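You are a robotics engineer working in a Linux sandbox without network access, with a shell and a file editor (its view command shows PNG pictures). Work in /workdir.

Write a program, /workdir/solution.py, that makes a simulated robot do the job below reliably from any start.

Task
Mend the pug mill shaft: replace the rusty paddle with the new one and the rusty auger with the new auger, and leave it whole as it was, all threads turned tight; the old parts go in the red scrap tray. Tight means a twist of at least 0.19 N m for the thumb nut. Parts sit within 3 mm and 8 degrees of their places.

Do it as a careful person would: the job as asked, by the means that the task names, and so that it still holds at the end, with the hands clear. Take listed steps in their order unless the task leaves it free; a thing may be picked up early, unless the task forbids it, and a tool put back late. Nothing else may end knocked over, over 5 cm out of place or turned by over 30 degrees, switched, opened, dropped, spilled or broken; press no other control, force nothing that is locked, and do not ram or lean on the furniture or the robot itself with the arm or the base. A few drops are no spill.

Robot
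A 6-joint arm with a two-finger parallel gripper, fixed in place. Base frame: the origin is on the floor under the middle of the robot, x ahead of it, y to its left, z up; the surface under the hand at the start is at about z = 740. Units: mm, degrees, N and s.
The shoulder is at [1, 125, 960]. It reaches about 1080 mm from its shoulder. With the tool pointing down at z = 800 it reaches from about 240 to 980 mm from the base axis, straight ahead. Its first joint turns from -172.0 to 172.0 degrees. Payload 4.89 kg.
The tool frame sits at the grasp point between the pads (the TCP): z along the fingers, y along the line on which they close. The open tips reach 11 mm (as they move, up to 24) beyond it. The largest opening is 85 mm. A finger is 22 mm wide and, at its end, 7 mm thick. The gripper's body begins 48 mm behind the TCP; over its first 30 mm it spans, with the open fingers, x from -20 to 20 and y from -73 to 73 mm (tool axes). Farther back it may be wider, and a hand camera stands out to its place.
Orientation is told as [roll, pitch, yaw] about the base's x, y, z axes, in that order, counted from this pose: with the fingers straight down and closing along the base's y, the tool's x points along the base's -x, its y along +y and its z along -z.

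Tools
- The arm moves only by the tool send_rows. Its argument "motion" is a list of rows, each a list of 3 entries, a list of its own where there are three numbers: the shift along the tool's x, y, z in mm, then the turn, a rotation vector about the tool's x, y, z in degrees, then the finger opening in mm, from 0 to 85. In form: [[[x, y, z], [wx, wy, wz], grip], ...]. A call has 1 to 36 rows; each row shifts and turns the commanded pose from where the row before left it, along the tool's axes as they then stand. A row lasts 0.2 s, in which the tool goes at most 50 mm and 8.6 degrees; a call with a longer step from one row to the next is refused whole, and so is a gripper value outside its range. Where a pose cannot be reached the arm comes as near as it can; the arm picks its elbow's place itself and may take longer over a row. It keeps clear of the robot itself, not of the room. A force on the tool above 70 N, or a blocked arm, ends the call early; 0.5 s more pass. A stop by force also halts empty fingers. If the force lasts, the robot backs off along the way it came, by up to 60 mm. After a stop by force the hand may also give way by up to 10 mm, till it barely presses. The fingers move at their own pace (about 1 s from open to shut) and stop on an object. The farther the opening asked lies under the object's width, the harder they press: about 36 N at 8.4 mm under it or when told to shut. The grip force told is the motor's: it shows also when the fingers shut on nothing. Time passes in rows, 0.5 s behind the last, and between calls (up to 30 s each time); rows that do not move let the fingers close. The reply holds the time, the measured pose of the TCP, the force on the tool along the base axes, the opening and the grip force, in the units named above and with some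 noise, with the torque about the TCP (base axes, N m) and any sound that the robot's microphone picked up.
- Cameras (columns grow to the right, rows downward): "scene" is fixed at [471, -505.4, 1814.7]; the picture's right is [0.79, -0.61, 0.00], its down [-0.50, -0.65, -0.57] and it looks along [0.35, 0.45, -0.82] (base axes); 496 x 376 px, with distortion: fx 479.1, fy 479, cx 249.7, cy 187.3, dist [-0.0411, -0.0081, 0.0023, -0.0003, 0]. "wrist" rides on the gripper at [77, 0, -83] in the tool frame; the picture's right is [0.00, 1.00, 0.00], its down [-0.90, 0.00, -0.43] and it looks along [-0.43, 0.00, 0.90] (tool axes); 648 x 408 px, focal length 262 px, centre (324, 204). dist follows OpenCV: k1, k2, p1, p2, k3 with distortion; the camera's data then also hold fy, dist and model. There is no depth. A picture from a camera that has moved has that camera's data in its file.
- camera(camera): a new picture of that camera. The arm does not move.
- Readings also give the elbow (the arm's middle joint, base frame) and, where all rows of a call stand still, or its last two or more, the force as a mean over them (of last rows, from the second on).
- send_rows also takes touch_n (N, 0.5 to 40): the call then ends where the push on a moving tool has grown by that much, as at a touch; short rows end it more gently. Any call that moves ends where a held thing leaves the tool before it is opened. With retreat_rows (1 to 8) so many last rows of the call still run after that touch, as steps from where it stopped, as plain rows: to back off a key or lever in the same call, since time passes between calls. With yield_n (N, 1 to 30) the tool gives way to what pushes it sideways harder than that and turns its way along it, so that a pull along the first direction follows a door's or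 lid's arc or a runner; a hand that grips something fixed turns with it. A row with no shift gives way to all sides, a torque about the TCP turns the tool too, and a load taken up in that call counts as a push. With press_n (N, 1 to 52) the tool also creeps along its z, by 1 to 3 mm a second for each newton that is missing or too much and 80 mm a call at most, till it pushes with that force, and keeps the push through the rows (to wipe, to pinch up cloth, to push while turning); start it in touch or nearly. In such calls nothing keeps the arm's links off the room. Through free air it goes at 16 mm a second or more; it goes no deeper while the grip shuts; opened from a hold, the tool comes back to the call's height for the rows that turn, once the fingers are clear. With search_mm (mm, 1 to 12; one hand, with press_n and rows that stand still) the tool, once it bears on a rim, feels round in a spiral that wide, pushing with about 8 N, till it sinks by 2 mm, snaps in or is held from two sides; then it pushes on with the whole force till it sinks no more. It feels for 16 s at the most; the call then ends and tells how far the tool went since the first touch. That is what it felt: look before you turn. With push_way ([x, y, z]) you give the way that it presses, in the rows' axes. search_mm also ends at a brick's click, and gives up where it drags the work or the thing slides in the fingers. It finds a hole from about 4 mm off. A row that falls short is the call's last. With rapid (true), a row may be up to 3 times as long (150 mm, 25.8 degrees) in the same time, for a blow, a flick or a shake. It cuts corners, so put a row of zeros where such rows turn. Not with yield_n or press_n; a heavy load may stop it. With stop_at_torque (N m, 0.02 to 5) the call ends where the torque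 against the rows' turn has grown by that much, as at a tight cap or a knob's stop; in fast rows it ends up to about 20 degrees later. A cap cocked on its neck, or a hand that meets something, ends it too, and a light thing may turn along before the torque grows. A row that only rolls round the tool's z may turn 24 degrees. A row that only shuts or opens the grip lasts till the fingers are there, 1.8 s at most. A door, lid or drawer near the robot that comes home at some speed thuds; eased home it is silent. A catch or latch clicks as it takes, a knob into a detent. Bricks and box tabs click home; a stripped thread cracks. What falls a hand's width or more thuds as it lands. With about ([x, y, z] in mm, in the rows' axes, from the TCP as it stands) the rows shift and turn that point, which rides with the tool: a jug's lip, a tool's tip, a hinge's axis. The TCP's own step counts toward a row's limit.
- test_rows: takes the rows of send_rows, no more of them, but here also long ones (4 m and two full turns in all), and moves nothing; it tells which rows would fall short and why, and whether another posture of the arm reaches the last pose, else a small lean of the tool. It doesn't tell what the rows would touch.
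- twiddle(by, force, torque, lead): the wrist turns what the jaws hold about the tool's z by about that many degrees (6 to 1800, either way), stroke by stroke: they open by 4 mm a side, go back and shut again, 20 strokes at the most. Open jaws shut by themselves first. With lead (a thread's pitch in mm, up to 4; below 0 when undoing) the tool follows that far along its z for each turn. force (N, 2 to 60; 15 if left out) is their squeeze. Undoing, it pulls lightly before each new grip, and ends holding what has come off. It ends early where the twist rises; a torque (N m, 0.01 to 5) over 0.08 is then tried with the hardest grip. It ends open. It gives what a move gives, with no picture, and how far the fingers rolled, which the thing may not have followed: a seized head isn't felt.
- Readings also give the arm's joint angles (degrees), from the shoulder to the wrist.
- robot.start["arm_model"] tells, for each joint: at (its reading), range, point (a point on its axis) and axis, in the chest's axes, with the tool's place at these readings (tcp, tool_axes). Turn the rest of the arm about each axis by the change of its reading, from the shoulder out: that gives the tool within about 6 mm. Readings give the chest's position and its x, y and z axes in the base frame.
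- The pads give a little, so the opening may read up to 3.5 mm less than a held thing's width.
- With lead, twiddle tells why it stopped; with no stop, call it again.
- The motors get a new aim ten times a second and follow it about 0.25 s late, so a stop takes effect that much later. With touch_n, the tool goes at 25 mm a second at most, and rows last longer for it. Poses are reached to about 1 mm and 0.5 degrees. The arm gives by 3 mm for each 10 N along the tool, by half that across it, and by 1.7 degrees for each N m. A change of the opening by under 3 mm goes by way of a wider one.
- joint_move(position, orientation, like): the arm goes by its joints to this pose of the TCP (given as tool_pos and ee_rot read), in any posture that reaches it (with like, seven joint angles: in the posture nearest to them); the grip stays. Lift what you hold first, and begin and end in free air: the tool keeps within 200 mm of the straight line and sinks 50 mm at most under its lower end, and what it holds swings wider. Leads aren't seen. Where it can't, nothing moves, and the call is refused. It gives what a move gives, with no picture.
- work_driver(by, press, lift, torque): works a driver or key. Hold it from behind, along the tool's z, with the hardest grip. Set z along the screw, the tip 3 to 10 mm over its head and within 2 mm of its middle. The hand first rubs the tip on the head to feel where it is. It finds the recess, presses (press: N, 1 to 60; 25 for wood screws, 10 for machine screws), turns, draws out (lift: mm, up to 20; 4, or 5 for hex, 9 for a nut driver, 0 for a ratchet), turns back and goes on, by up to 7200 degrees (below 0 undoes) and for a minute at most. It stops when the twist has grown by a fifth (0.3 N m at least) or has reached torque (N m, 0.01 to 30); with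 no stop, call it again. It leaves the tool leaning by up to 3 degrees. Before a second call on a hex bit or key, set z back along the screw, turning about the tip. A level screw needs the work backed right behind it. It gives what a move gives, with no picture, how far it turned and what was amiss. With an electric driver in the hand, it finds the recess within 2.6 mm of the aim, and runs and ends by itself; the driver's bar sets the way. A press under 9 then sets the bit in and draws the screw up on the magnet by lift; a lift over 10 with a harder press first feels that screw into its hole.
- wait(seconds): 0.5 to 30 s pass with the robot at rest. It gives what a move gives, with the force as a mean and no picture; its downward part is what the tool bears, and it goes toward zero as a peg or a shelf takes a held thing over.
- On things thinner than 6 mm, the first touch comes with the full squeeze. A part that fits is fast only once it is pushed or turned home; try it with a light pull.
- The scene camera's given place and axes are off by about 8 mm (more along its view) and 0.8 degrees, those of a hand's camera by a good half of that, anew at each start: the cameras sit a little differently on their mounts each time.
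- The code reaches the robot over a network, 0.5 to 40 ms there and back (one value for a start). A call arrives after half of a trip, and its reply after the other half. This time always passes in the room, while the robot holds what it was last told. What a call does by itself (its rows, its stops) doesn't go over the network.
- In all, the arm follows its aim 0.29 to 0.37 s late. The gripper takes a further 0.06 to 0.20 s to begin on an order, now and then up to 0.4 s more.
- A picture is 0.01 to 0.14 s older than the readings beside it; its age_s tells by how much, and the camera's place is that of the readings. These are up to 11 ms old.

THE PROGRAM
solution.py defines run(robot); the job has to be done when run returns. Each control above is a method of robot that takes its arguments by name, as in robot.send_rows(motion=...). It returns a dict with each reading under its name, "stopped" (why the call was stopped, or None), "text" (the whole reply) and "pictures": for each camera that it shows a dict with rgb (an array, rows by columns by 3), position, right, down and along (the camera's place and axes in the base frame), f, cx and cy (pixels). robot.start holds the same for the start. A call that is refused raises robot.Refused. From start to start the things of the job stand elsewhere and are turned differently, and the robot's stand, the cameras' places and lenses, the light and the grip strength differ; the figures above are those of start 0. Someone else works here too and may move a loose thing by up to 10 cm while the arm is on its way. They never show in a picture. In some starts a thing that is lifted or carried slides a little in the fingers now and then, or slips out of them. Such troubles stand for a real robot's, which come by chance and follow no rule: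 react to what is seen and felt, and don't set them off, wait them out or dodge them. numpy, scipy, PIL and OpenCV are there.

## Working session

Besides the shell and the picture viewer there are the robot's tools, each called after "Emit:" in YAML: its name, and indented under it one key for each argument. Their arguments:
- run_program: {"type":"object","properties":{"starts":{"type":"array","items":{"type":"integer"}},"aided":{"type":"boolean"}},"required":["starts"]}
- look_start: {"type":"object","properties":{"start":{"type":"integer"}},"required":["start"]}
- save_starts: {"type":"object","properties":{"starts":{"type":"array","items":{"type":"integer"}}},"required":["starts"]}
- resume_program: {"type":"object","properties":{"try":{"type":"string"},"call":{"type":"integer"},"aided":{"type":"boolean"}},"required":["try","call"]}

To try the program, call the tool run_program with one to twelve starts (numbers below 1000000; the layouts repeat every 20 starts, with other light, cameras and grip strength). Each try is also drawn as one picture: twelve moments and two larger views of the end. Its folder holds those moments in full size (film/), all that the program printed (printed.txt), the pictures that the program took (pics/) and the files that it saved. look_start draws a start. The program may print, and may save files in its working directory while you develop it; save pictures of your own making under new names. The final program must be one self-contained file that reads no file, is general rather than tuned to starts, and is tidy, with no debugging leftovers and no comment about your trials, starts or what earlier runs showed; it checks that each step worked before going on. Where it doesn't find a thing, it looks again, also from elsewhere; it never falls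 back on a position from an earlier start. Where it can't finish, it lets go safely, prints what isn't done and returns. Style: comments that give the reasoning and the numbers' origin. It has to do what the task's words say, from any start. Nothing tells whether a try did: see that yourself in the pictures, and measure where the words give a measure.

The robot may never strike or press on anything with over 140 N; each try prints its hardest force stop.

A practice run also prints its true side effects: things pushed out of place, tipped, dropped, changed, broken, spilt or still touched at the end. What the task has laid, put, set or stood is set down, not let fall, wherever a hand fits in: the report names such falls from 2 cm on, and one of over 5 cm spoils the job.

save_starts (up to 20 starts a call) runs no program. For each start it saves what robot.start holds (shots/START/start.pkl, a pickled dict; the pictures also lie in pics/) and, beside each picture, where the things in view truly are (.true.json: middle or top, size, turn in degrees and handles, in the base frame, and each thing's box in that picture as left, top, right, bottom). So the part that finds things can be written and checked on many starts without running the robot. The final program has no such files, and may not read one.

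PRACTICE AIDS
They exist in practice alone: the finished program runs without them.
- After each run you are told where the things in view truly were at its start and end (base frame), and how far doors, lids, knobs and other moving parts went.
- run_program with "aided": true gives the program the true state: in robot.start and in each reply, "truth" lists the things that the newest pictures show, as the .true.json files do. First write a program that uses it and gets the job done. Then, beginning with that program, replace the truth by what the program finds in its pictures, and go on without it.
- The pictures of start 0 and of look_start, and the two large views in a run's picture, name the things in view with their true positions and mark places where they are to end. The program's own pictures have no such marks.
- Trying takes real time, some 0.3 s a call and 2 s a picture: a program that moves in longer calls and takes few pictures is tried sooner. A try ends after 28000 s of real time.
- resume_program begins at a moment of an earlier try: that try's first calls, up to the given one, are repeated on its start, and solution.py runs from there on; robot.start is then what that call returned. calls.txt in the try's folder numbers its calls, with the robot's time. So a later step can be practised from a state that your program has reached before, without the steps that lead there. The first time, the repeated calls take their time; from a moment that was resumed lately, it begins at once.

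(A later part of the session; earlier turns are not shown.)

```bash
cd /workdir; cat src/a_geom.py src/b_shapes.py
```

```text
"""Mends the pug mill shaft.

The shaft carries four paddles, an auger and a thumb nut, one on top of the other. The program
measures it with the hand's camera, undoes the nut, and takes the parts off down to the rusty paddle:
rusty ones go into the scrap tray, good ones wait on the table. Then it builds the stack up again with
the new parts, tightens the nut by the measured torque, and looks the work over.

Things are found by fitting their shapes to the edges in pictures. Each step is chosen from what is
known at that moment, so a part that has slipped or been moved is simply looked for and taken again.
"""
import collections
import contextlib
import functools
import itertools

import cv2
import numpy as np
from scipy import ndimage
from scipy.spatial.distance import cdist
from scipy.spatial.transform import Rotation

# ---------------------------------------------------------------------------------------------
# Poses: 4 x 4 matrices, mm and degrees
# ---------------------------------------------------------------------------------------------

UP = np.array([0.0, 0.0, 1.0])
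TOOL_DOWN = np.diag([-1.0, 1.0, -1.0])  # the tool's axes at roll = pitch = yaw = 0


def rot(vector):
    return Rotation.from_rotvec(np.array(vector, float), degrees=True).as_matrix()


def rotvec(matrix):
    return Rotation.from_matrix(matrix[:3, :3]).as_rotvec(degrees=True)


def pose(place=(0, 0, 0), axes=None):
    result = np.eye(4)
    result[:3, 3] = place
    if axes is not None:
        result[:3, :3] = axes
    return result


def upright(place, yaw):
    return pose(place, rot([0, 0, yaw]))


def inv(frame):
    return pose(-frame[:3, :3].T @ frame[:3, 3], frame[:3, :3].T)


def apply(frame, points):
    return np.asarray(points, float) @ frame[:3, :3].T + frame[:3, 3]


def shifted(frame, by):
    return pose(frame[:3, 3] + by, frame[:3, :3])


def apart(a, b):
    """Distance and angle between two poses."""
    return np.linalg.norm(a[:3, 3] - b[:3, 3]), np.linalg.norm(rotvec(inv(a) @ b))


def wrap(angle, period=360.0):
    return (angle + period / 2) % period - period / 2


def bearing(vector):
    return np.degrees(np.arctan2(vector[1], vector[0]))


def heading(angle):
    return np.array([np.cos(np.radians(angle)), np.sin(np.radians(angle)), 0.0])


def yaw_of(frame):
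    return bearing(frame[:2, 0])


def tilt_of(frame):
    return np.degrees(np.arccos(np.clip(frame[2, 2], -1, 1)))


def tool_axes(yaw, lean):
    """Fingers down, then swung by `lean` towards the heading `yaw`; the camera goes under."""
    return rot([0, 0, yaw]) @ rot([0, -lean, 0]) @ TOOL_DOWN


# ---------------------------------------------------------------------------------------------
# Shapes, measured on close pictures. Each has its origin in the middle of its foot, z up.
# ---------------------------------------------------------------------------------------------

class Mesh:
    """Closed solids, each given as a row of outlines with equally many corners."""

    def __init__(self, *solids):
        corners, faces = [], []
        for rings in solids:
            rings = np.array(rings, float)
            count, n = rings.shape[:2]
            looped = np.allclose(rings[0], rings[-1])
            index = np.arange(count * n).reshape(count, n)
            if looped:
                index[-1] = index[0]
            a, b = index[:-1], index[1:]
            c, d = np.roll(a, -1, 1), np.roll(b, -1, 1)
            new = [np.stack(t, -1).reshape(-1, 3) for t in ((a, c, d), (a, d, b))]
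            if not looped:
                for ring in (index[0, ::-1], index[-1]):
                    new.append([(ring[0], ring[k], ring[k + 1]) for k in range(1, n - 1)])
            new, points = np.vstack(new), rings.reshape(-1, 3)
            if np.linalg.det(points[new]).sum() < 0:  # a negative volume: wound inside out
                new = new[:, ::-1]
            faces.append(new + sum(map(len, corners)))
            corners.append(points)
        self.corners, self.faces = np.vstack(corners), np.vstack(faces)
        self.triangles = t = self.corners[self.faces]
        normals = np.cross(t[:, 1] - t[:, 0], t[:, 2] - t[:, 0])
        self.normals = normals / np.linalg.norm(normals, axis=1, keepdims=True)
        sides = {}
        for k, face in enumerate(self.faces.tolist()):
            for edge in zip(face, face[1:] + face[:1]):
                sides.setdefault(tuple(sorted(edge)), []).append(k)
        edges, sides = np.array(list(sides)), np.array(list(sides.values()))
        bend = (self.normals[sides[:, 0]] * self.normals[sides[:, 1]]).sum(1)
        real = bend < 0.9999
        self.edges, self.sides, self.sharp = edges[real], sides[real], bend[real] < 0.75
        self.clouds = {}

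    def outline(self, eye):
        """The edges that show from `eye`, unless hidden: silhouettes and creases."""
        front = ((eye - self.triangles[:, 0]) * self.normals).sum(1)[self.sides] > 0
        return self.edges[(front[:, 0] != front[:, 1]) | (self.sharp & front[:, 0])]

    def hides(self, eye, points, slack=1.5):
        """Which points lie over `slack` mm behind a face, as seen from `eye`."""
        t = self.triangles - eye
        depth = (t[:, 0] * self.normals).sum(1)
        front = depth < 0
        rays = points - eye
        rays = rays * (1 - slack / np.linalg.norm(rays, axis=1, keepdims=True))
        hit = rays @ self.normals[front].T < depth[front]
        for k in range(3):
            hit &= rays @ np.cross(t[front, k], t[front, (k + 1) % 3]).T <= 0
        return hit.any(1)

    def cloud(self, step):
        """Points all over the surface, about `step` apart."""
        if step not in self.clouds:
            points = []
            for a, b, c in self.triangles:
                n = int(1.5 * max(np.linalg.norm(b - a), np.linalg.norm(c - a)) / step) + 1
                i, j = np.triu_indices(n + 1)
                points.append(a + np.outer(i, b - a) / n + np.outer(n - j, c - a) / n)
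            points = np.vstack([self.corners] + points)
            self.clouds[step] = points[np.unique(np.round(points / step), axis=0, return_index=True)[1]]
        return self.clouds[step]


def circle(radius, z, n=32):
    a = np.arange(n) * 2 * np.pi / n
    return np.stack([radius * np.cos(a), radius * np.sin(a), np.full(n, z)], 1)


def square(half, z, n=32):
    ring = circle(1.0, z, n)
    ring[:, :2] *= half / np.abs(ring[:, :2]).max(1, keepdims=True)
    return ring


def oblong(half_x, half_y, z):
    return np.array([[half_x, half_y, z], [-half_x, half_y, z], [-half_x, -half_y, z], [half_x, -half_y, z]])


def rounded(half, radius, z):
    """An oblong with rounded corners."""
    arcs = [heading(corner + angle) for corner in range(0, 360, 90) for angle in (0, 30, 60, 90)]
    return np.repeat(oblong(*(half - radius), z), 4, axis=0) + radius * np.array(arcs)


def box(low, high):
    middle, half = (np.add(high, low)) / 2, np.subtract(high, low) / 2
    return [oblong(half[0], half[1], side * half[2]) + middle for side in (-1, 1)]


HUB = 18.0  # radius of the hubs and of the nut
BLADE_WIDTH = 26.5  # as seen from above, 54 mm from the axis
PADDLE_HEIGHT, AUGER_HEIGHT, NUT_HEIGHT = 28.0, 54.0, 17.0
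# Heights on the shaft, over the table.
FIRST_PADDLE = 40.0
PADDLES = 4
AUGER_FOOT = FIRST_PADDLE + PADDLES * PADDLE_HEIGHT
NUT_FOOT = AUGER_FOOT + AUGER_HEIGHT + 0.5
SQUARE_TOP, STUD_TOP = 198.0, 226.0
THREAD_PITCH, THREAD_RUN = 1.25, 7.5  # M8; the nut is free after six turns
TRAY_HALF, TRAY_RIM, TRAY_FLOOR = np.array([93.0, 88.0]), 30.0, 4.0


def hub(height, bore):
    radius = HUB - 0.1
    return [circle(radius, 0), circle(radius, height), square(bore, height), square(bore, 0), circle(radius, 0)]


def blade(turn):
    """A flat plate, pitched by 30 degrees; its half width at four distances from the axis."""
    frame = pose([0, 0, PADDLE_HEIGHT / 2], rot([0, 0, turn]) @ rot([30, 0, 0]))
    return [apply(frame, oblong(half, 2.65, x)[:, [2, 0, 1]])
            for x, half in ((14, 9.1), (48, 13.9), (61, 13.9), (65.8, 10))]


def flight(turn):
    """Half a turn of a screw, 3 mm thick, that rises by 24 mm."""
    section = oblong(14.5, 1.4, 0)[:, [0, 2, 1]] + [31.5, 0, 0]
    return [apply(upright([0, 0, 5 + 24 * s], turn + 180 * s), section) for s in np.linspace(0, 1, 17)]


def turned(*profile):
    return [circle(radius, z) for radius, z in profile]


PADDLE = Mesh(hub(PADDLE_HEIGHT, 9.1), blade(0), blade(180))
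AUGER = Mesh(hub(AUGER_HEIGHT, 9.1), flight(0), flight(180))
NUT = Mesh(turned((4.6, 0), (8, 0), (8, 3), (17.55, 3), (17.55, NUT_HEIGHT), (4.6, NUT_HEIGHT), (4.6, 0)))
STAND = Mesh(box([-70, -70, 0], [70, 70, 8.5]), turned((27, 8), (27, 30)), turned((19, 29), (19, FIRST_PADDLE)),
             [oblong(7.9, 7.9, 39), oblong(7.9, 7.9, SQUARE_TOP), oblong(5.6, 5.6, 204)],
             [circle(3.6, 203, 16), circle(3.6, STUD_TOP - 0.5, 16)],
             *([circle(5.8, z, 12) + bolt for z in (8, 14)] for bolt in oblong(55, 55, 0)))
TRAY = Mesh([rounded(TRAY_HALF - inset, 7 - inset / 2, z)
             for inset, z in ((2, 0), (0, TRAY_RIM), (5, 9), (6, 6.5), (8, 4.6), (11, TRAY_FLOOR))])
# The leaflet is a folded card: an A3 face that leans back, along y, by 30 degrees, over a flat foot.
LEAFLET_TOP = np.array([0.0, 149.0, 260.0])
LEAFLET = Mesh([oblong(212, 1, 0), oblong(212, 1, 0) + LEAFLET_TOP], box([-212, 2, 0], [212, 193, 1.5]))


def finger_tip(opening):
    """How far the tips reach beyond the TCP: they swing on 57 mm links, from 11 to 24 mm."""
    return np.sqrt(57.2 ** 2 - (opening / 2 - 5.6) ** 2) - 32.6


def hand_boxes(opening):
    """Low and high corners, in tool axes, of boxes that cover the hand. The pads come first."""
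    h, tip = opening / 2, finger_tip(opening)
    finger = np.array([[(-11, h, tip - 38), (11, h + 7.5, tip)],
                       [(-8, h + 7, tip - 45), (8, h + 14, tip - 4)],
                       [(-20, h + 1, tip - 60), (20, h + 16, tip - 39)],
                       [(-15, h + 10, tip - 72), (15, h + 32, tip - 46)],
                       [(-20, 0.55 * h, -100), (20, 60 + 0.3 * h, tip - 58)]])
    other = finger.copy()
    other[:, :, 1] = -finger[:, ::-1, 1]
    body = [[(-22, -40, -100), (22, 40, -56)],      # palm
            [(-38, -38, -190), (38, 38, -90)],      # motor and force sensor
            [(-56, -21, -119), (-30, 21, -82)],     # box on the back of the hand
            [(36, -8, -126), (72, 8, -100)],        # camera's stalk
            [(65, -22, -113), (99, 22, -92)],       # camera: it is tilted, so two boxes
            [(72, -22, -95), (92, 22, -79)]]
    return np.vstack([np.stack([finger, other], 1).reshape(-1, 2, 3), body])


def hub_grip(yaw, lean, floor):
    """The tool's pose, in a round part's axes, with the pads' lowest corner `floor` over its foot.

    The part's axis runs through the pads' middle at no lean, and through that corner at 45 degrees."""
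    axes, side = tool_axes(yaw, lean), 1 if lean >= 0 else -1
    corner = floor * UP - heading(yaw) * side * 11 * (1 - abs(lean) / 45)
    return pose(corner - axes @ [11 * side, 0, finger_tip(2 * HUB)], axes)


class Kind:
    """A shape, the turn after which it looks the same, and its grips as (cost, tool pose)."""

    def __init__(self, mesh, period, grips=()):
        self.mesh, self.period, self.grips = mesh, period, list(grips)
        self.low, self.high = mesh.corners.min(0), mesh.corners.max(0)
        self.middle = (self.low + self.high) / 2
        self.radius = (self.high - self.middle).max()

    def lowest(self, frame):
        return apply(frame, self.mesh.corners)[:, 2].min()

    def sits_at(self, frame, seat):
        """Whether a pose is within 2.5 mm and 7 degrees of a place; the task allows 3 and 8."""
        turn = wrap(yaw_of(frame) - yaw_of(seat), self.period) if self.period else 0.0
        return apart(frame, seat)[0] < 2.5 and np.hypot(turn, tilt_of(frame)) < 7


# A paddle sits 100 mm and more below the top of the shaft, and the palm is only 56 mm behind
# the TCP. So the hand leans out of the shaft's way, along a blade, which lies between the fingers.
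LEANING_GRIP = hub_grip(0, 42, 3)
PADDLE_KIND = Kind(PADDLE, 180, [(abs(lean - 42) / 4 + abs(skew) / 4, hub_grip(yaw + skew, lean, 3))
                                 for yaw in (0, 180) for skew in (0, -15, 15) for lean in (42, 47, 20, 0, -20)])
# The auger is held above its flights (30.5 mm). A lean helps only to reach farther out.
AUGER_KIND = Kind(AUGER, 180, [(abs(lean) / 15 + (yaw % 90 != 0) + (yaw % 180 != 0) / 2, hub_grip(yaw, lean, 33))
                               for yaw in range(0, 360, 30) for lean in (0, 15, 30, 45, -30)])
NUT_KIND = Kind(NUT, 0, [(abs(lean) / 15, hub_grip(yaw, lean, 2.5))
                         for yaw in range(0, 360, 20) for lean in (0, 20, 35, 45, -30)])
TRAY_KIND, LEAFLET_KIND, STAND_KIND = Kind(TRAY, 180), Kind(LEAFLET, 360), Kind(STAND, 90)


class Thing:
    def __init__(self, name, kind, colour):
        self.name, self.kind, self.colour = name, kind, colour
        self.pose = None     # where it was last seen, or is thought to have got to
        self.lost = True     # it has to be looked for
        self.fallen = False  # it may lie any way up
        self.seen = None     # the last close picture of it

    def stands_at(self, frame):
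        self.pose, self.lost, self.fallen = frame, False, tilt_of(frame) > 8

    @property
    def middle(self):
        return apply(self.pose, self.kind.middle)
```

```bash
cd /workdir; cat src/c_view.py
```

```text
# ---------------------------------------------------------------------------------------------
# Pictures, and shapes fitted to the edges in them
# ---------------------------------------------------------------------------------------------

def hidden(eye, points, bodies):
    """Which points lie behind one of the bodies, each a (mesh, pose), as seen from `eye`."""
    points, result = np.asarray(points), np.zeros(len(points), bool)
    for mesh, frame in bodies:
        back = inv(frame)
        result[~result] = mesh.hides(apply(back, eye), apply(back, points[~result]))
    return result


def level_grid(centre, radius, z, step):
    line = np.arange(-radius, radius + 1, step)
    x, y = np.meshgrid(centre[0] + line, centre[1] + line)
    return np.stack([x, y, np.full_like(x, z, dtype=float)], -1)


class View:
    """One picture with its camera. `eye` is the camera's pose, corrected for its mount."""

    def __init__(self, picture, tool=None, opening=None, mount=np.eye(4), grey=None):
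        self.rgb = cv2.GaussianBlur(np.asarray(picture["rgb"], np.float32), (0, 0), 0.7)
        self.size = np.array(self.rgb.shape[1::-1])
        axes = np.array([picture["right"], picture["down"], picture["along"]], float).T
        self.told = pose(picture["position"], Rotation.from_matrix(axes).as_matrix())
        self.focal = np.array([picture["f"], picture.get("fy", picture["f"])])
        self.centre = np.array([picture["cx"], picture["cy"]]) - 0.5  # pixel middles
        self.dist = np.array(picture.get("dist", np.zeros(5)), float)
        self.tool, self.opening = tool, opening
        self.set_mount(mount)
        # The table fills most of a picture; its grey takes out the light and the colour cast.
        self.grey = np.median(self.rgb[self.free], axis=0) if grey is None else grey

    def set_mount(self, mount, margin=5):
        """Correct the camera's pose, and mark the pixels that the fingers leave free."""
        self.eye = self.told @ mount
        covered = np.zeros(self.rgb.shape[:2], np.uint8)
        if self.tool is not None:
            for low, high in hand_boxes(self.opening)[:11]:
                corners = apply(self.tool, np.vstack(box(np.maximum(low, [-99, -99, -85]), high)))
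                cv2.fillConvexPoly(covered, cv2.convexHull(self.project(corners).astype(np.int32)), 1)
        self.free = cv2.dilate(covered, np.ones((margin, margin), np.uint8)) == 0

    def project(self, points, eye=None):
        local = apply(inv(self.eye if eye is None else eye), points)
        xy = local[..., :2] / np.maximum(local[..., 2:], 1.0)
        if self.dist.any():
            r2 = np.minimum((xy ** 2).sum(-1, keepdims=True), 1.0)
            xy = xy * (1 + self.dist[0] * r2 + self.dist[1] * r2 ** 2)
        return xy * self.focal + self.centre

    def on_level(self, pixels, z):
        """Where the rays through these pixels meet the level z."""
        xy = (np.asarray(pixels, float) - self.centre) / self.focal
        r2 = (xy ** 2).sum(-1, keepdims=True)
        xy = xy / (1 + self.dist[0] * r2 + self.dist[1] * r2 ** 2)
        rays = np.concatenate([xy, np.ones_like(r2)], -1) @ self.eye[:3, :3].T
        return self.eye[:3, 3] + rays * (z - self.eye[2, 3]) / np.minimum(rays[..., 2:], -1e-3)

    def shows(self, pixels):
        inside = ((pixels > 3) & (pixels < self.size - 4)).all(-1)
        return inside & self.read(self.free, pixels)

    def read(self, image, pixels):
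        at = np.clip(np.round(pixels), 0, self.size - 1).astype(int)
        return image[at[..., 1], at[..., 0]]

    def colours(self):
        """A mask for each colour, by the logarithms of red/green and green/blue against the table.

        The things read: tray (0.8, 0.1), rust (0.3, 0.13), brass (0.2, 0.8), new auger (-0.45, -0.45)."""
        red, green, blue = np.moveaxis(np.log((self.rgb + 4) / (self.grey + 4)), 2, 0)
        a, b = red - green, green - blue
        plain = (np.abs(a + 0.03) < 0.13) & (np.abs(b + 0.04) < 0.16)
        glare = (green > 0.6) & (a > -0.12) & (b > 0.22)  # brass that mirrors a lamp is pale yellow
        return {"red": (a > 0.52) & (b < 0.35),
                "rust": (a > 0.16) & (a < 0.52) & (b > 0) & (b < 0.33),
                "brass": (a > 0) & (a < 0.52) & (b > 0.36) | glare,
                "blue": (a < -0.2) & (b < -0.25),
                "steel": plain,
                "white": plain & (green > 0.35)}

    def edge_maps(self):
        """For eight directions of an edge's normal: how clearly (0 to 1) one passes near each pixel."""
        level = np.linalg.norm(self.rgb, axis=2) + 40
        dx, dy = (cv2.Sobel(self.rgb, -1, *order) / 8 for order in ((1, 0), (0, 1)))
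        slopes = np.array([np.linalg.norm(dx * np.cos(a) + dy * np.sin(a), axis=2) / level
                           for a in np.arange(8, dtype=np.float32) * np.pi / 8])
        contrast = np.maximum(slopes - np.roll(slopes, 4, axis=0), 0) / 0.03
        return np.array([cv2.GaussianBlur(cv2.dilate(c ** 2 / (1 + c ** 2), None), (0, 0), 1) for c in contrast])

    def edge_strength(self, pixels, normals):
        at = np.clip(np.round(pixels), 0, self.size - 1).astype(int)
        direction = np.round(np.arctan2(normals[:, 1], normals[:, 0]) * 8 / np.pi).astype(int) % 8
        return self.edge_maps[direction, at[..., 1], at[..., 0]]

    def busy(self):
        return self.edge_maps.max(0) > 0.5

    def steepness(self, point):
        """The angle at which the camera looks down on a point."""
        ray = self.eye[:3, 3] - point
        return bearing([np.hypot(*ray[:2]), ray[2]])

    def covered_by(self, bodies):
        """The pixels of these bodies; of the stand and the tray only the outlines, as parts may lie on them."""
        mask = np.zeros(self.rgb.shape[:2], np.uint8)
        for mesh, frame in bodies:
            pieces = mesh.outline(apply(inv(frame), self.eye[:3, 3])) if mesh in (STAND, TRAY) else mesh.faces
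            world = apply(frame, mesh.corners[pieces])
            ahead = (apply(inv(self.eye), world)[..., 2] > 10).all(1)
            for corners in self.project(world[ahead]).astype(np.int32):
                cv2.fillConvexPoly(mask, corners, 1)
        return cv2.dilate(mask, np.ones((7, 7), np.uint8)) > 0

    def sees(self, points, bodies):
        """Which points are in the picture, and hidden neither by the hand nor by these bodies."""
        seen = self.shows(self.project(points))
        seen[seen] = ~hidden(self.eye[:3, 3], points[seen], bodies)
        return seen

    def clutter(self, spot, radius, bodies=()):
        """The share of a disc on the table that shows edges; None if under half of it is in view."""
        grid = level_grid(spot, radius, spot[2], radius / 12).reshape(-1, 3)
        grid = grid[np.hypot(*(grid - spot)[:, :2].T) < radius]
        seen = self.sees(grid, bodies)
        return self.read(self.busy, self.project(grid[seen])).mean() if seen.mean() > 0.5 else None

    def edge_points(self, mesh, frame, others=(), spacing=3.0):
        """Points on a body's visible edges, in its own axes, and the edges' normals in the picture."""
        ends = mesh.corners[mesh.outline(apply(inv(frame), self.eye[:3, 3]))]
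        run = np.diff(self.project(apply(frame, ends)), axis=1)[:, 0]
        length = np.linalg.norm(run, axis=1) + 1e-6
        total = np.concatenate([[0], np.cumsum(np.minimum(length, 400))])
        along = np.interp(np.arange(spacing / 2, total[-1], spacing), total, np.arange(len(total)))
        edge, share = along.astype(int), along[:, None] % 1
        points = ends[edge, 0] * (1 - share) + ends[edge, 1] * share
        seen = self.sees(apply(frame, points), [(mesh, frame), *others])
        return points[seen], (run / length[:, None])[edge[seen]] @ [[0, 1], [-1, 0]]

    def edges_across(self, pixels, normals, reach):
        """Offsets and weights (0 to 1) of the colour edges within `reach` along each normal."""
        steps = np.arange(-reach - 1, reach + 1.01, 0.5)
        profile = 0
        for aside in (-1, 0, 1):  # a mean along the edge tells it from grain and from crossing edges
            start = pixels + aside * normals @ [[0, 1], [-1, 0]]
            at = (start[:, None] + normals[:, None] * steps[:, None]).astype(np.float32)
            profile = profile + cv2.remap(self.rgb, at, None, cv2.INTER_CUBIC, borderMode=cv2.BORDER_REPLICATE) / 3
        slope = np.linalg.norm(profile[:, 2:] - profile[:, :-2], axis=2)
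        a, b, c = slope[:, :-2], slope[:, 1:-1], slope[:, 2:]
        peak = (b > a) & (b >= c)
        offsets = steps[2:-2] + 0.25 * peak * (a - c) / np.minimum(a - 2 * b + c, -1e-6)
        # The table's mottling changes by under 2 % a pixel; half weight is given at twice that.
        contrast = b / (np.linalg.norm(profile[:, 2:-2], axis=2) + 40) / 0.04
        return offsets, peak * contrast ** 3 / (1 + contrast ** 3)


def fit_edges(views, model, start, spread, widths, others=()):
    """Fit the numbers that `model` turns into (bodies, mount or None) to the edges in the views.

    `spread` is how far each number is expected to lie from `start`. Each point of the model is
    drawn to the edges near it; what counts as near shrinks through `widths` (pixels).
    Gives the numbers, and the share of the points that then lie on an edge."""
    start, spread = np.array(start, float), np.array(spread, float)
    values, score = start.copy(), 0.0
    for width in widths:
        bodies, mount = model(values)
        points, normals, found = [], [], []
        for view in views:
            if mount is not None:
                view.set_mount(mount, margin=int(5 + 4 * width))
            for k, (mesh, frame) in enumerate(bodies):
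                own, across = view.edge_points(mesh, frame, [*bodies[:k], *bodies[k + 1:], *others])
                if len(own):
                    points.append((view, k, own))
                    normals.append(across)
                    found.append(view.edges_across(view.project(apply(frame, own)), across, 3 * width + 1))
        if sum(map(len, normals)) < 20:
            return values, 0.0
        normals = np.vstack(normals)
        offsets, weights = (np.vstack(column) for column in zip(*found))

        def pixels(numbers):
            frames, fix = model(numbers)
            return np.vstack([v.project(apply(frames[i][1], p), None if fix is None else v.told @ fix)
                              for v, i, p in points])

        now = pixels(values)
        slopes = np.stack([((pixels(values + 0.01 * unit) - now) * normals).sum(1) / 0.01
                           for unit in np.eye(len(values))], 1)
        change = np.zeros(len(values))
        stiffness = (1 + width ** 2) * 4 / spread ** 2  # neighbouring points err alike, some four at a time
        for _ in range(6):
            near = weights * np.exp(-0.5 * ((offsets - (slopes @ change)[:, None]) / width) ** 2)
            total = near.sum(1) + 1e-9
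            aim, trust = (near * offsets).sum(1) / total, total / (total + 0.3)
            change = np.linalg.solve(slopes.T @ (slopes * trust[:, None]) + np.diag(stiffness),
                                     slopes.T @ (trust * aim) + stiffness * (start - values))
        values = values + change
        score = (weights * np.exp(-0.5 * (offsets - (slopes @ change)[:, None]) ** 2)).max(1).mean()
    return values, score
```

```bash
cd /workdir; cat src/d_find.py
```

```text
# ---------------------------------------------------------------------------------------------
# Finding things
# ---------------------------------------------------------------------------------------------

# How far a pose may be off, as shifts along and turns about the base's axes.
LYING = (15, 15, 0.3, 0.2, 0.2, 15)
SETTLED = (5, 5, 1, 0.2, 0.2, 5)
THREADED = (0.5, 0.5, 5, 1, 1, 4)
HANGING = (4, 4, 6, 12, 12, 12)
ANYHOW = (15, 15, 6, 20, 20, 20)
FINE = (3, 2, 1.3, 0.9)
WIDE = (8, 5) + FINE
# A shape scores 0.6 and more on the thing itself, and under 0.5 on a near miss or on clutter.
SURE, POSSIBLE = 0.52, 0.35


def best(fits):
    """The pair with the highest score."""
    return max(fits, key=lambda fit: fit[1])


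def moved(frame, middle, numbers):
    """The pose shifted by three numbers and turned, about the body's middle, by three more."""
    centre = apply(frame, middle)
    return pose(centre + numbers[:3], rot(numbers[3:])) @ shifted(frame, -centre)


def flipped(kind, frame):
    return moved(frame, kind.middle, np.r_[0, 0, 0, 180 * frame[:3, 0]])


def levelled(kind, frame, table):
    """A measured pose without its errors: a tilt of under 4 degrees, and what is sunk in the table."""
    turn = np.degrees(np.cross(frame[:3, 2], UP)) * np.sign(frame[2, 2])
    if np.linalg.norm(turn) < 4:
        frame = moved(frame, kind.middle, np.r_[0, 0, 0, turn])
    return shifted(frame, UP * max(0, table - kind.lowest(frame)))


def refine(views, thing, guess, spread, widths, others=()):
    """The thing's pose near `guess`, and how well (0 to 1) its edges and its colour agree there."""
    kind = thing.kind
    numbers, score = fit_edges(views, lambda n: ([(kind.mesh, moved(guess, kind.middle, n))], None),
                               np.zeros(6), spread, widths, others)
    frame = moved(guess, kind.middle, numbers)
    twins = [apply(other, kind.middle) for mesh, other in others if mesh is kind.mesh]
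    if any(np.linalg.norm(apply(frame, kind.middle) - twin) < HUB for twin in twins):
        return frame, 0.0  # that is another part of the same shape
    return frame, score * min(1.0, colour_share(views, thing, frame, others) / 0.7)


def colour_share(views, thing, frame, others=()):
    """The share of the thing's visible surface that has its colour, were it at that pose."""
    points = apply(frame, thing.kind.mesh.cloud(round(thing.kind.radius / 8)))
    agree = []
    for view in views:
        pixels = view.project(points[view.sees(points, others)])
        agree.extend(view.read(ndimage.binary_dilation(view.colours[thing.colour]), pixels))
    return np.mean(agree) if agree else 0.0


def seen_share(view, thing, frame, others=()):
    points = apply(frame, thing.kind.mesh.cloud(round(thing.kind.radius / 8)))
    return view.sees(points, others).mean()


def likely_spots(view, thing, centre, radius, table, others, count=4):
    """Places on the table where the thing's colour shows or, for grey steel, edges crowd; near ones first."""
    if thing.colour == "steel":
        marks = view.busy & ~view.covered_by(others)
        others = ()
    else:
        marks = view.colours[thing.colour]
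    step = max(4.0, thing.kind.radius / 12)
    grid = level_grid(centre, radius + thing.kind.radius, table + thing.kind.middle[2], step)
    marked = view.read(marks, view.project(grid))
    marked[marked] = view.sees(grid[marked], others)
    density = ndimage.gaussian_filter(marked.astype(float), 0.45 * thing.kind.radius / step, mode="constant")
    peaks = (density == ndimage.maximum_filter(density, 5)) & (density > 0.04)
    weights = density[peaks] / (np.hypot(*(grid[peaks] - centre)[:, :2].T) + radius / 2)
    return grid[peaks][np.argsort(-weights)[:count]]


def slide(view, thing, frame, reach, others):
    """Slide the thing's outline over the picture by up to `reach` mm; gives the best score and pose."""
    kind = thing.kind
    middle = apply(frame, kind.middle)
    scale = view.focal[0] / max(apply(inv(view.eye), middle)[2], 50)  # pixels a mm
    points, normals = view.edge_points(kind.mesh, frame, others, max(1.5, kind.radius * scale / 9))
    if len(points) < 25:
        return 0.0, frame
    line = np.arange(-int(reach * scale / 2), int(reach * scale / 2) + 1) * 2
    shifts = np.stack(np.meshgrid(line, line), -1).reshape(-1, 1, 2)
    scores = view.edge_strength(view.project(apply(frame, points)) + shifts, normals).mean(1)
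    inside = view.project(apply(frame, kind.mesh.cloud(round(kind.radius / 3)) * 0.9 + kind.middle * 0.1))
    scores *= 0.5 + view.read(view.colours[thing.colour], inside + shifts).mean(1)
    found = view.on_level(view.project(middle) + shifts[scores.argmax(), 0], middle[2])
    return scores.max(), shifted(frame, found - middle)


def resting(kind, axes, spot, table):
    """The pose with these axes, the middle over `spot` and the lowest point on the table."""
    place = np.asarray(spot, float) - axes @ kind.middle
    place[2] = table - (kind.mesh.corners @ axes[2]).min()
    return pose(place, axes)


def attitudes(kind, any_way_up):
    """Axes to try: upright at every yaw, or with the own axis in every direction."""
    if not any_way_up:
        return [rot([0, 0, yaw]) for yaw in np.arange(0, max(kind.period, 1), 7.5)]
    most = 90 if kind is PADDLE_KIND else 180  # a paddle is the same either way up
    return [rot([0, 0, yaw]) @ rot([0, tilt, 0]) @ rot([0, 0, spin])
            for tilt in np.arange(0, most + 1, 22.5)
            for yaw in np.linspace(0, 360, 1 + int(17 * np.sin(np.radians(tilt))), endpoint=False)
            for spin in range(0, max(kind.period, 1), 15 if kind is PADDLE_KIND else 30)]


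def search(view, thing, centre, radius, table, others, any_way_up=False):
    """Poses of the thing within `radius` of `centre` as (pose, score), the best first."""
    tries = [slide(view, thing, resting(thing.kind, axes, spot, table), 0.5 * thing.kind.radius, others)
             for spot in likely_spots(view, thing, centre, radius, table, others)
             for axes in attitudes(thing.kind, any_way_up)]
    tries.sort(key=lambda t: -t[0])
    found = [refine([view], thing, frame, ANYHOW if any_way_up else LYING, FINE, others)
             for score, frame in tries[:12 if any_way_up else 4] if score > 0]
    return sorted(found, key=lambda f: -f[1])


def search_shaft(views, thing, seat, table, others):
    """The pose and score of a part somewhere on the shaft: on the square, or askew on the stud."""
    def glance(frame):
        total = colour_share(views, thing, frame)
        for view in views:
            points, normals = view.edge_points(thing.kind.mesh, frame, spacing=5)
            total += view.edge_strength(view.project(apply(frame, points)), normals).sum() / (len(points) + 1)
        return total

    guesses = [seat @ upright(UP * (table + foot - seat[2, 3]), yaw)
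               for foot in np.arange(seat[2, 3] - table, STUD_TOP + 3, 3)
               for yaw in range(0, max(thing.kind.period, 1), 90 if foot < SQUARE_TOP - 6 else 10)]
    guesses.sort(key=glance)
    return best(refine(views, thing, guess, HANGING, widths, others)
                for guess in [seat] + guesses[-12:] for widths in (FINE, WIDE))


def with_collar(views, frame, others):
    """The nut's pose, turned over if its collar is on the other face. Its outline hardly tells that."""
    def evidence(guess):
        total = 0.0
        for view in views:
            points, normals = view.edge_points(NUT, guess, others, spacing=1)
            collar = np.abs(np.hypot(*points[:, :2].T) - 8) < 1
            # The edges of a collar read 0.7 and more; a plain face reads 0.2 to 0.5 there.
            total += (view.edge_strength(view.project(apply(guess, points[collar])), normals[collar]) - 0.55).sum()
        return total

    return max((frame, frame @ pose((NUT_HEIGHT + 3) * UP, rot([180, 0, 0]))), key=evidence)


def fit_in_hand(view, kind, in_hand):
    """The pose in the tool of a held part that may have slid from `in_hand`, and its score.

    Between flat pads a hub can slide along its axis and across it, swing about the pads' line
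    and spin about its own axis; it can hardly move in any other way."""
    along = in_hand[:3, 2] * [1, 0, 1] if abs(in_hand[1, 2]) < 0.7 else UP
    along = along / np.linalg.norm(along)
    basis = pose(15 * UP, np.array([np.cross([0, 1, 0], along), [0, 1, 0], along]).T)

    def placed(numbers):
        return view.tool @ basis @ pose(numbers[:3], rot(numbers[3:])) @ inv(basis) @ in_hand

    def fit(start):
        return fit_edges([view], lambda n: ([(kind.mesh, placed(n))], None), start, (3, 1, 5, 1.5, 6, 5), WIDE[1:])

    numbers, score = fit(np.zeros(6))
    if score < SURE + 0.1:
        points, normals = view.edge_points(kind.mesh, view.tool @ in_hand)
        starts = list(itertools.product((-3, 0, 3), [0], np.arange(-18, 18.1, 1.5), [0], range(-24, 25, 4), range(-9, 10, 3)))
        pixels = view.project(np.array([apply(placed(start), points) for start in starts]))
        likely = np.argsort(-view.edge_strength(pixels, normals).mean(1))[:16]
        numbers, score = best([(numbers, score + 0.02)] + [fit(starts[k]) for k in likely])
    return inv(view.tool) @ placed(numbers), score


def stack_seats():
    """The poses of the paddles (from the lowest up), the auger and the nut in the stand's axes."""
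    return ([upright([0, 0, FIRST_PADDLE + k * PADDLE_HEIGHT], 90 * (k % 2)) for k in range(PADDLES)]
            + [pose([0, 0, AUGER_FOOT]), pose([0, 0, NUT_FOOT])])


def whole_shaft(stand):
    meshes = [PADDLE] * PADDLES + [AUGER, NUT]
    return [(STAND, stand)] + [(mesh, stand @ seat) for mesh, seat in zip(meshes, stack_seats())]


def spot_shaft(view, table):
    """Where the picture shows brass at the nut's height over rust at the auger's, or None."""
    density = 1.0
    for colour, height, blur in (("brass", NUT_FOOT + 10, 2), ("rust", AUGER_FOOT + 20, 4)):
        pixels = view.project(level_grid((0, 0), 1200, table + height, 6))
        marked = view.read(view.colours[colour], pixels) & view.shows(pixels)
        # Less the same, blurred more widely: a patch counts, a floor or wall of that colour doesn't.
        near, wide = (ndimage.gaussian_filter(marked.astype(float), b) for b in (blur, 3 * blur))
        density = density * np.maximum(near - 1.5 * wide, 0)
    if density.max() < 0.01:
        return None
    return level_grid((0, 0), 1200, table, 6).reshape(-1, 3)[density.argmax()]


def fit_shaft(views, stand, mount, widths, free_mount=True):
    """Fit the stand and the camera's mount to views of the whole shaft; gives (both poses, score)."""
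    def unpack(n):
        return shifted(stand, n[:3]) @ upright((0, 0, 0), n[3]), mount @ pose(n[4:7], rot(n[7:]))

    def model(n):
        frame, fix = unpack(n)
        return whole_shaft(frame), fix

    # The hand camera is told to be off by about 5 mm and half a degree.
    spread = np.concatenate([[30, 30, 10, 15], np.array([5, 5, 5, 0.6, 0.6, 0.6]) * (1 if free_mount else 0.01)])
    numbers, score = fit_edges(views, model, np.zeros(10), spread, widths)
    return unpack(numbers), score


def find_leaflet(views, leaflet, centre):
    """The pose of the white card near `centre` and its score. It faces the robot, roughly."""
    # Pairs of points just inside and just outside its border, in the card's own axes.
    border = square(1.0, 0, 24)[:, :2]
    span = np.array([[LEAFLET_KIND.high[0], 0, 0], LEAFLET_TOP / 2])
    inner, outer = (LEAFLET_TOP / 2 + share * border @ span for share in (0.87, 1.13))
    places = level_grid(centre, 700, centre[2], 25).reshape(-1, 3)
    tries = []
    for yaw in bearing(centre) - 90 + np.arange(-90, 91, 10):
        axes, scores = rot([0, 0, yaw]), np.zeros(len(places))
        for view in views:
            a, b = (view.project(places[:, None] + points @ axes.T) for points in (inner, outer))
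            white = view.colours["white"].astype(int)
            scores += ((view.read(white, a) - view.read(white, b)) * view.shows(a) * view.shows(b)).sum(1)
        tries.append((scores.max(), pose(places[scores.argmax()], axes)))
    tries.sort(key=lambda t: -t[0])
    return best(refine(views, leaflet, frame, (40, 40, 0.3, 0.2, 0.2, 15), (8, 6, 4, 3, 2, 1.3))
                for _, frame in tries[:3])
```

```bash
cd /workdir; cat src/e_arm.py
```

```text
# ---------------------------------------------------------------------------------------------
# The arm
# ---------------------------------------------------------------------------------------------

class Setback(Exception):
    """A step didn't work, but it may when it is begun anew."""


class Slipped(Setback):
    """The held part has left the fingers."""


class GiveUp(Exception):
    """The job can't be finished."""


class Kinematics:
    """The six joints, elbow up and wrist down as at the start. Lengths are those of arm_model."""

    UPPER, FORE, ASIDE, WRIST, HAND = 425.0, 392.0, 134.0, 100.0, 242.0

    def __init__(self, start):
        model = start["arm_model"]
        self.origin = np.add(start["chest position"], model["point"][0])
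        self.low, self.high = np.delete(model["range"], 2, axis=0).T + [[7], [-7]]
        # With the elbow or the wrist nearly straight the tool can't be steered finely, and
        # beyond 146 degrees of the fifth joint the camera meets the wrist's housing.
        self.low[2], self.low[4], self.high[4] = 13, 20, 143
        self.barred = []  # postures that the robot has turned down

    def allows(self, q):
        """Whether these angles are in range and keep the upper arm off the robot's body.

        The first joint's ends depend on the second. They lie within what test_rows accepts, and
        bound a convex region, so a straight way between two allowed postures is allowed too."""
        least = np.interp(q[1], (-20, 55), (-90, -118))
        most = np.interp(q[1], (-25, -15, 0, 10), (25, 60, 105, 115))
        return ((q > self.low).all() and (q < self.high).all() and least < q[0] < most
                and all(np.abs(q - other)[:5].max() > 4 for other in self.barred))

    def joints(self, tool):
        """The joint angles for a pose of the tool, or None if it is out of range."""
        wrist = tool[:3, 3] - self.HAND * tool[:3, 2] - self.origin
        radius = np.hypot(*wrist[:2])
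        if radius < 300:  # nearer in, the hand would meet the robot's own stand
            return None
        first = bearing(wrist) - np.degrees(np.arcsin(self.ASIDE / radius))
        out, side = heading(first), heading(first + 90)
        link = np.cross(tool[:3, 2], side)
        link /= np.linalg.norm(link) + 1e-9
        end = wrist - self.WRIST * link
        far, high = end @ out, end[2]
        bend = (far ** 2 + high ** 2 - self.UPPER ** 2 - self.FORE ** 2) / (2 * self.UPPER * self.FORE)
        if abs(bend) > 1:
            return None
        third = np.arccos(bend)
        second = np.arctan2(far, high) - np.arctan2(self.FORE * np.sin(third), self.UPPER + self.FORE * bend)
        q = np.degrees([0, second, third, second + third + np.arctan2(link[2], link @ out),
                        np.arccos(np.clip(tool[:3, 2] @ side, -1, 1)),
                        np.arctan2(link @ tool[:3, 1], -link @ tool[:3, 0])])
        q[0], q[3] = wrap(first), wrap(q[3] - 100) + 100
        return q if self.allows(q) else None

    def behind(self, tool):
        """The pose from which the hand comes along its z: 70 mm back, or less at the end of its reach."""
        poses = [tool @ pose(-UP * back) for back in (70, 55, 40)]
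        return next((frame for frame in poses if self.joints(frame) is not None), poses[-1])

    def links(self, q):
        """The tool's pose, and the points between which the arm's links run from the elbow on."""
        out, side = heading(q[0]), heading(q[0] + 90)

        def way(angle):
            return np.sin(np.radians(angle)) * out + np.cos(np.radians(angle)) * UP

        elbow = self.origin + self.UPPER * way(q[1])
        end = elbow + self.FORE * way(q[1] + q[2])
        link = way(q[1] + q[2] - q[3] + 90)
        wrist = end + self.ASIDE * side + self.WRIST * link
        z = rot(-link * q[4]) @ side
        x = rot(z * q[5]) @ -link
        return (pose(wrist + self.HAND * z, np.array([x, np.cross(z, x), z]).T),
                np.array([elbow, end, end + self.ASIDE * side, wrist, wrist + 50 * z]))


class Arm:
    """Sends rows, and keeps the commanded pose (`aim`) and the latest readings (`at` is the pose)."""

    SIDEWAYS_GIVE = 0.15  # mm a newton, across the tool

    def __init__(self, robot):
        self.robot = robot
        self.kinematics = Kinematics(robot.start)
        self.read(robot.start)
        self.aim, self.asked, self.held_width = self.at, min(self.opening, 85.0), None

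    def read(self, reply):
        axes = Rotation.from_euler("xyz", reply["ee_rot"], degrees=True).as_matrix() @ TOOL_DOWN
        self.at = pose(reply["tool_pos"], axes)
        self.q = np.delete(reply["joint angles"], 2)
        self.force = np.array(reply.get("mean force", reply["contact_force"]))
        self.moment, self.opening = np.array(reply["moment"]), reply["width"]

    def unwind(self):
        """If the arm is turned far round or its wrist is flipped, go by the joints to a usual posture."""
        for share, radius in itertools.product((0.5, 0.25, 0), (550, 700)):
            usual = self.kinematics.joints(self.at)
            if usual is not None and np.abs(usual - self.q).max() < 20:
                return
            # Towards straight ahead, and upwards by the 50 mm that such a move may sink.
            yaw = float(share * bearing(self.at[:3, 3]))
            place = radius * heading(yaw) + (self.at[2, 3] + 50) * UP
            q = self.kinematics.joints(pose(place, tool_axes(yaw, 0)))
            if q is not None:
                with contextlib.suppress(self.robot.Refused):
                    self.read(self.robot.joint_move(position=place.tolist(), orientation=[0, 0, yaw],
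                                                    like=np.insert(q, 2, 0).tolist()))
                    self.aim = self.at
        raise Setback("the arm doesn't get into a working posture")

    def follow(self, poses, **options):
        """Go through the poses, one a row. True if it got there, False if a touch or force ended it."""
        for first in range(0, len(poses), 36):
            chunk = poses[first:first + 36]
            steps = [inv(a) @ b for a, b in zip([self.aim, *chunk], chunk)]
            rows = [[step[:3, 3].round(4).tolist(), rotvec(step).round(4).tolist(), float(self.asked)]
                    for step in steps]
            try:
                reply = self.robot.send_rows(motion=rows, **options)
            except self.robot.Refused as refusal:
                raise Setback("the robot refused a move") from refusal
            self.read(reply)
            short = "out of reach" in reply["text"]
            self.aim = self.at if reply["stopped"] or short else chunk[-1]
            if self.held_width is not None and self.opening < self.held_width - 6:
                self.held_width = None
                raise Slipped("it left the fingers")
            if short:
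                self.kinematics.barred.append(self.q)
                raise Setback("the arm fell short of a pose")
            if reply["stopped"]:
                return False
        return True

    def line(self, target, step=12.0, turn=4.0, **options):
        """Go straight to a pose, by at most `step` mm and `turn` degrees a row."""
        start = self.aim
        distance, angle = apart(start, target)
        count = int(max(distance / step, angle / turn)) + 1
        shift, spin = target[:3, 3] - start[:3, 3], rotvec(inv(start) @ target)
        return self.follow([pose(start[:3, 3] + s * shift, start[:3, :3] @ rot(s * spin))
                            for s in np.arange(1, count + 1) / count], **options)

    def settle(self, target, within=0.5, **options):
        """Take out the 1 to 3 mm by which the arm misses its aim after a move."""
        for _ in range(4):
            miss = self.at[:3, 3] - target[:3, 3]
            if np.hypot(*miss[:2]) < within and abs(miss[2]) < 1 and apart(self.at, target)[1] < 0.6:
                break
            self.aim = self.at
            self.line(target, **options)
        self.aim = self.at

    def feel(self, rows=3):
        """The mean force on the tool at rest."""
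        self.follow([self.aim] * rows)
        return self.force

    def open(self, opening):
        self.held_width = None
        if abs(opening - self.asked) > 0.1:
            self.asked = opening
            self.follow([self.aim])

    def shut(self, width):
        """Grip with the full force. True if something of about this width is between the pads."""
        self.asked = width - 14  # enough for the full force, but empty fingers don't close on the shaft
        self.follow([self.aim])
        if abs(self.opening - width) > 2:
            self.feel()  # the fingers are sometimes late
        # The pads give by up to 3.5 mm.
        self.held_width = self.opening if -4.5 < self.opening - width < 3 else None
        return self.held_width is not None

    def roll(self, angle, pitch=0.0, turn=23.5, **options):
        """Turn about the tool's z, by at most `turn` a row, advancing by `pitch` mm a full turn."""
        count = int(abs(angle) / turn) + 1
        return self.follow([self.aim @ upright(UP * pitch * a / 360, a)
                            for a in angle * np.arange(1, count + 1) / count], **options)


class Room:
    """What the arm has to keep clear of: the table, and points on the surfaces of the things."""

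    LINK_RADIUS = 62  # the wrist's housings, with their caps

    def __init__(self, kinematics, table, bodies, step=6):
        self.kinematics, self.table = kinematics, table
        self.points = np.vstack([np.empty((0, 3))] + [apply(frame, mesh.cloud(16 if mesh is LEAFLET else step))
                                                      for mesh, frame in bodies])

    def gap(self, frame, boxes, most=60.0):
        """The least distance, up to `most`, of the things from boxes given in that frame."""
        local = apply(inv(frame), self.points)
        local = local[((local > boxes.min((0, 1)) - most) & (local < boxes.max((0, 1)) + most)).all(1), None]
        outside = np.maximum(np.maximum(boxes[:, 0] - local, local - boxes[:, 1]), 0)
        return np.sqrt((outside ** 2).sum(2).min(initial=most ** 2))

    def part_gap(self, kind, frame, most=60.0):
        """The same for a part: a paddle counts as a box, the auger and the nut as drums."""
        local = apply(inv(frame), self.points)
        outside = np.maximum(np.maximum(kind.low - local, local - kind.high), 0)
        if kind is not PADDLE_KIND:
            outside[:, 0], outside[:, 1] = np.maximum(np.hypot(*local[:, :2].T) - kind.high[0], 0), 0
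        return np.sqrt((outside ** 2).sum(1).min(initial=most ** 2))

    def table_gap(self, tool, boxes):
        """The room under the hand. The table's level is known well, so it counts twice, and the
        finger tips count only when they are within 1 mm."""
        lowest = tool[2, 3] + (boxes * tool[2, :3]).min(1).sum(1) - self.table
        return 2 * lowest[4:].min() if lowest[:4].min() > 1 else 0.0

    def clearance(self, tool, opening, load=None, q=None):
        """The room round the arm, the hand and its load (kind, pose in the tool), or -1 out of reach."""
        q = self.kinematics.joints(tool) if q is None else q
        if q is None:
            return -1.0
        boxes = hand_boxes(opening)
        gaps = [self.gap(tool, boxes), self.table_gap(tool, boxes)]
        joints = self.kinematics.links(q)[1]
        balls = np.vstack([np.linspace(a, b, n) for a, b, n in zip(joints, joints[1:], (9, 3, 3, 2))])
        gaps.append(balls[:, 2].min() - self.table - self.LINK_RADIUS)
        gaps.append(cdist(balls, self.points[::3]).min(initial=np.inf) - self.LINK_RADIUS)
        if load is not None:
            kind, frame = load[0], tool @ load[1]
            gaps += [self.part_gap(kind, frame), kind.lowest(frame) - self.table]
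        return min(gaps)

    def leg(self, a, b):
        """Joint angles, row by row, from a to b: gently off and gently to a halt."""
        samples = [self.kinematics.links(q)[0] for q in np.linspace(a, b, 7)]
        # A row may go 50 mm and 8.6 degrees; the easing runs 4/3 of the mean pace in the middle.
        rows = max(max(d / 46, angle / 8) for d, angle in map(apart, samples, samples[1:])) * 6
        count = int(rows * 4 / 3) + 2
        middles = (np.arange(count) + 0.5) / count
        pace = np.minimum(1, 4 * np.minimum(middles, 1 - middles))
        return list(a + np.outer(np.cumsum(pace) / pace.sum(), b - a))

    def over(self, tool, height):
        """Joint angles for the tool raised to that height, and moved in, out or ahead as far as it takes."""
        outward = bearing(tool[:3, 3])
        for swing, back in sorted(itertools.product(range(0, 25, 6), range(-60, 301, 20)),
                                  key=lambda way: 10 * way[0] + abs(way[1])):
            raised = shifted(tool, UP * max(0, height - tool[2, 3]) - back * heading(outward))
            q = self.kinematics.joints(upright((0, 0, 0), -np.sign(outward) * swing) @ raised)
            if q is not None:
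                return q
        return None

    def exits(self, tool, other):
        """Ways to leave a pose for another, each a list of stops: at once, nearly level, or upwards."""
        towards = bearing(other[:3, 3] - tool[:3, 3])
        stops = [self.kinematics.joints(shifted(tool, 150 * heading(towards + veer) + 25 * UP))
                 for veer in (0, -40, 40)]
        stops += [self.over(tool, self.table + height) for height in (130, 220, 310, 400)]
        return [[]] + [[q] for q in stops if q is not None]

    def sidestep(self, tool, opening, load):
        """The pose 90 mm to that side on which the way is roomiest."""
        def room_along(angle):
            gaps = [self.clearance(shifted(tool, far * heading(angle)), opening, load) for far in (15, 40, 65, 90)]
            return np.prod(np.maximum(gaps, 0))

        return shifted(tool, 90 * heading(max(range(0, 360, 15), key=room_along)))

    def route(self, start, goal, opening, load=None):
        """Tool poses, row by row, of a free way from the joint angles `start` to a pose, or None."""
        end = self.kinematics.joints(goal)
        if end is None:
            return None
        here = self.kinematics.links(start)[0]
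        ends = [(here, self.clearance(here, opening, load, start)), (goal, self.clearance(goal, opening, load))]

        def free(q, growth, share):
            # 30 mm all round, for the arm cuts corners; less only near an end that has less.
            tool = self.kinematics.links(q)[0]
            wanted = min([30] + [0.8 * gap - 1 + growth * apart(tool, frame)[0] for frame, gap in ends])
            allowed = self.kinematics.allows(q) or np.abs(q - start)[:5].max() < 5
            return allowed and self.clearance(tool, opening, load, q) >= share * wanted

        def length(stops):
            # The higher the way, the more it counts: a part that slips out should not fall far.
            places = np.array([self.kinematics.links(q)[0][:3, 3] for q in stops])
            heights = (places[1:, 2] + places[:-1, 2]) / 2 - self.table
            return (np.linalg.norm(np.diff(places, axis=0), axis=1) + 30) @ (heights + 50)

        leaving = self.exits(here, goal)
        if ends[0][1] < 44:  # something is nearer than the table is to a lifted part
            aside = self.sidestep(here, opening, load)
            stop = self.kinematics.joints(aside)
            leaving += [[stop, *more] for more in self.exits(aside, goal) if stop is not None]
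        pairs = itertools.product(leaving, self.exits(goal, here))
        ways = sorted(([start, *first, *last, end] for first, last in pairs), key=length)
        # Where no way keeps that margin, a narrower one has to do.
        for margin, stops in itertools.product(((0.12, 1.0), (0.03, 0.8), (0.015, 0.4)), ways):
            rows = [q for a, b in zip(stops, stops[1:]) if np.abs(a - b).max() > 0.3 for q in self.leg(a, b)]
            if all(free(q, *margin) for q in rows[::4] + rows):
                return [self.kinematics.links(q)[0] for q in rows]
        return None
```

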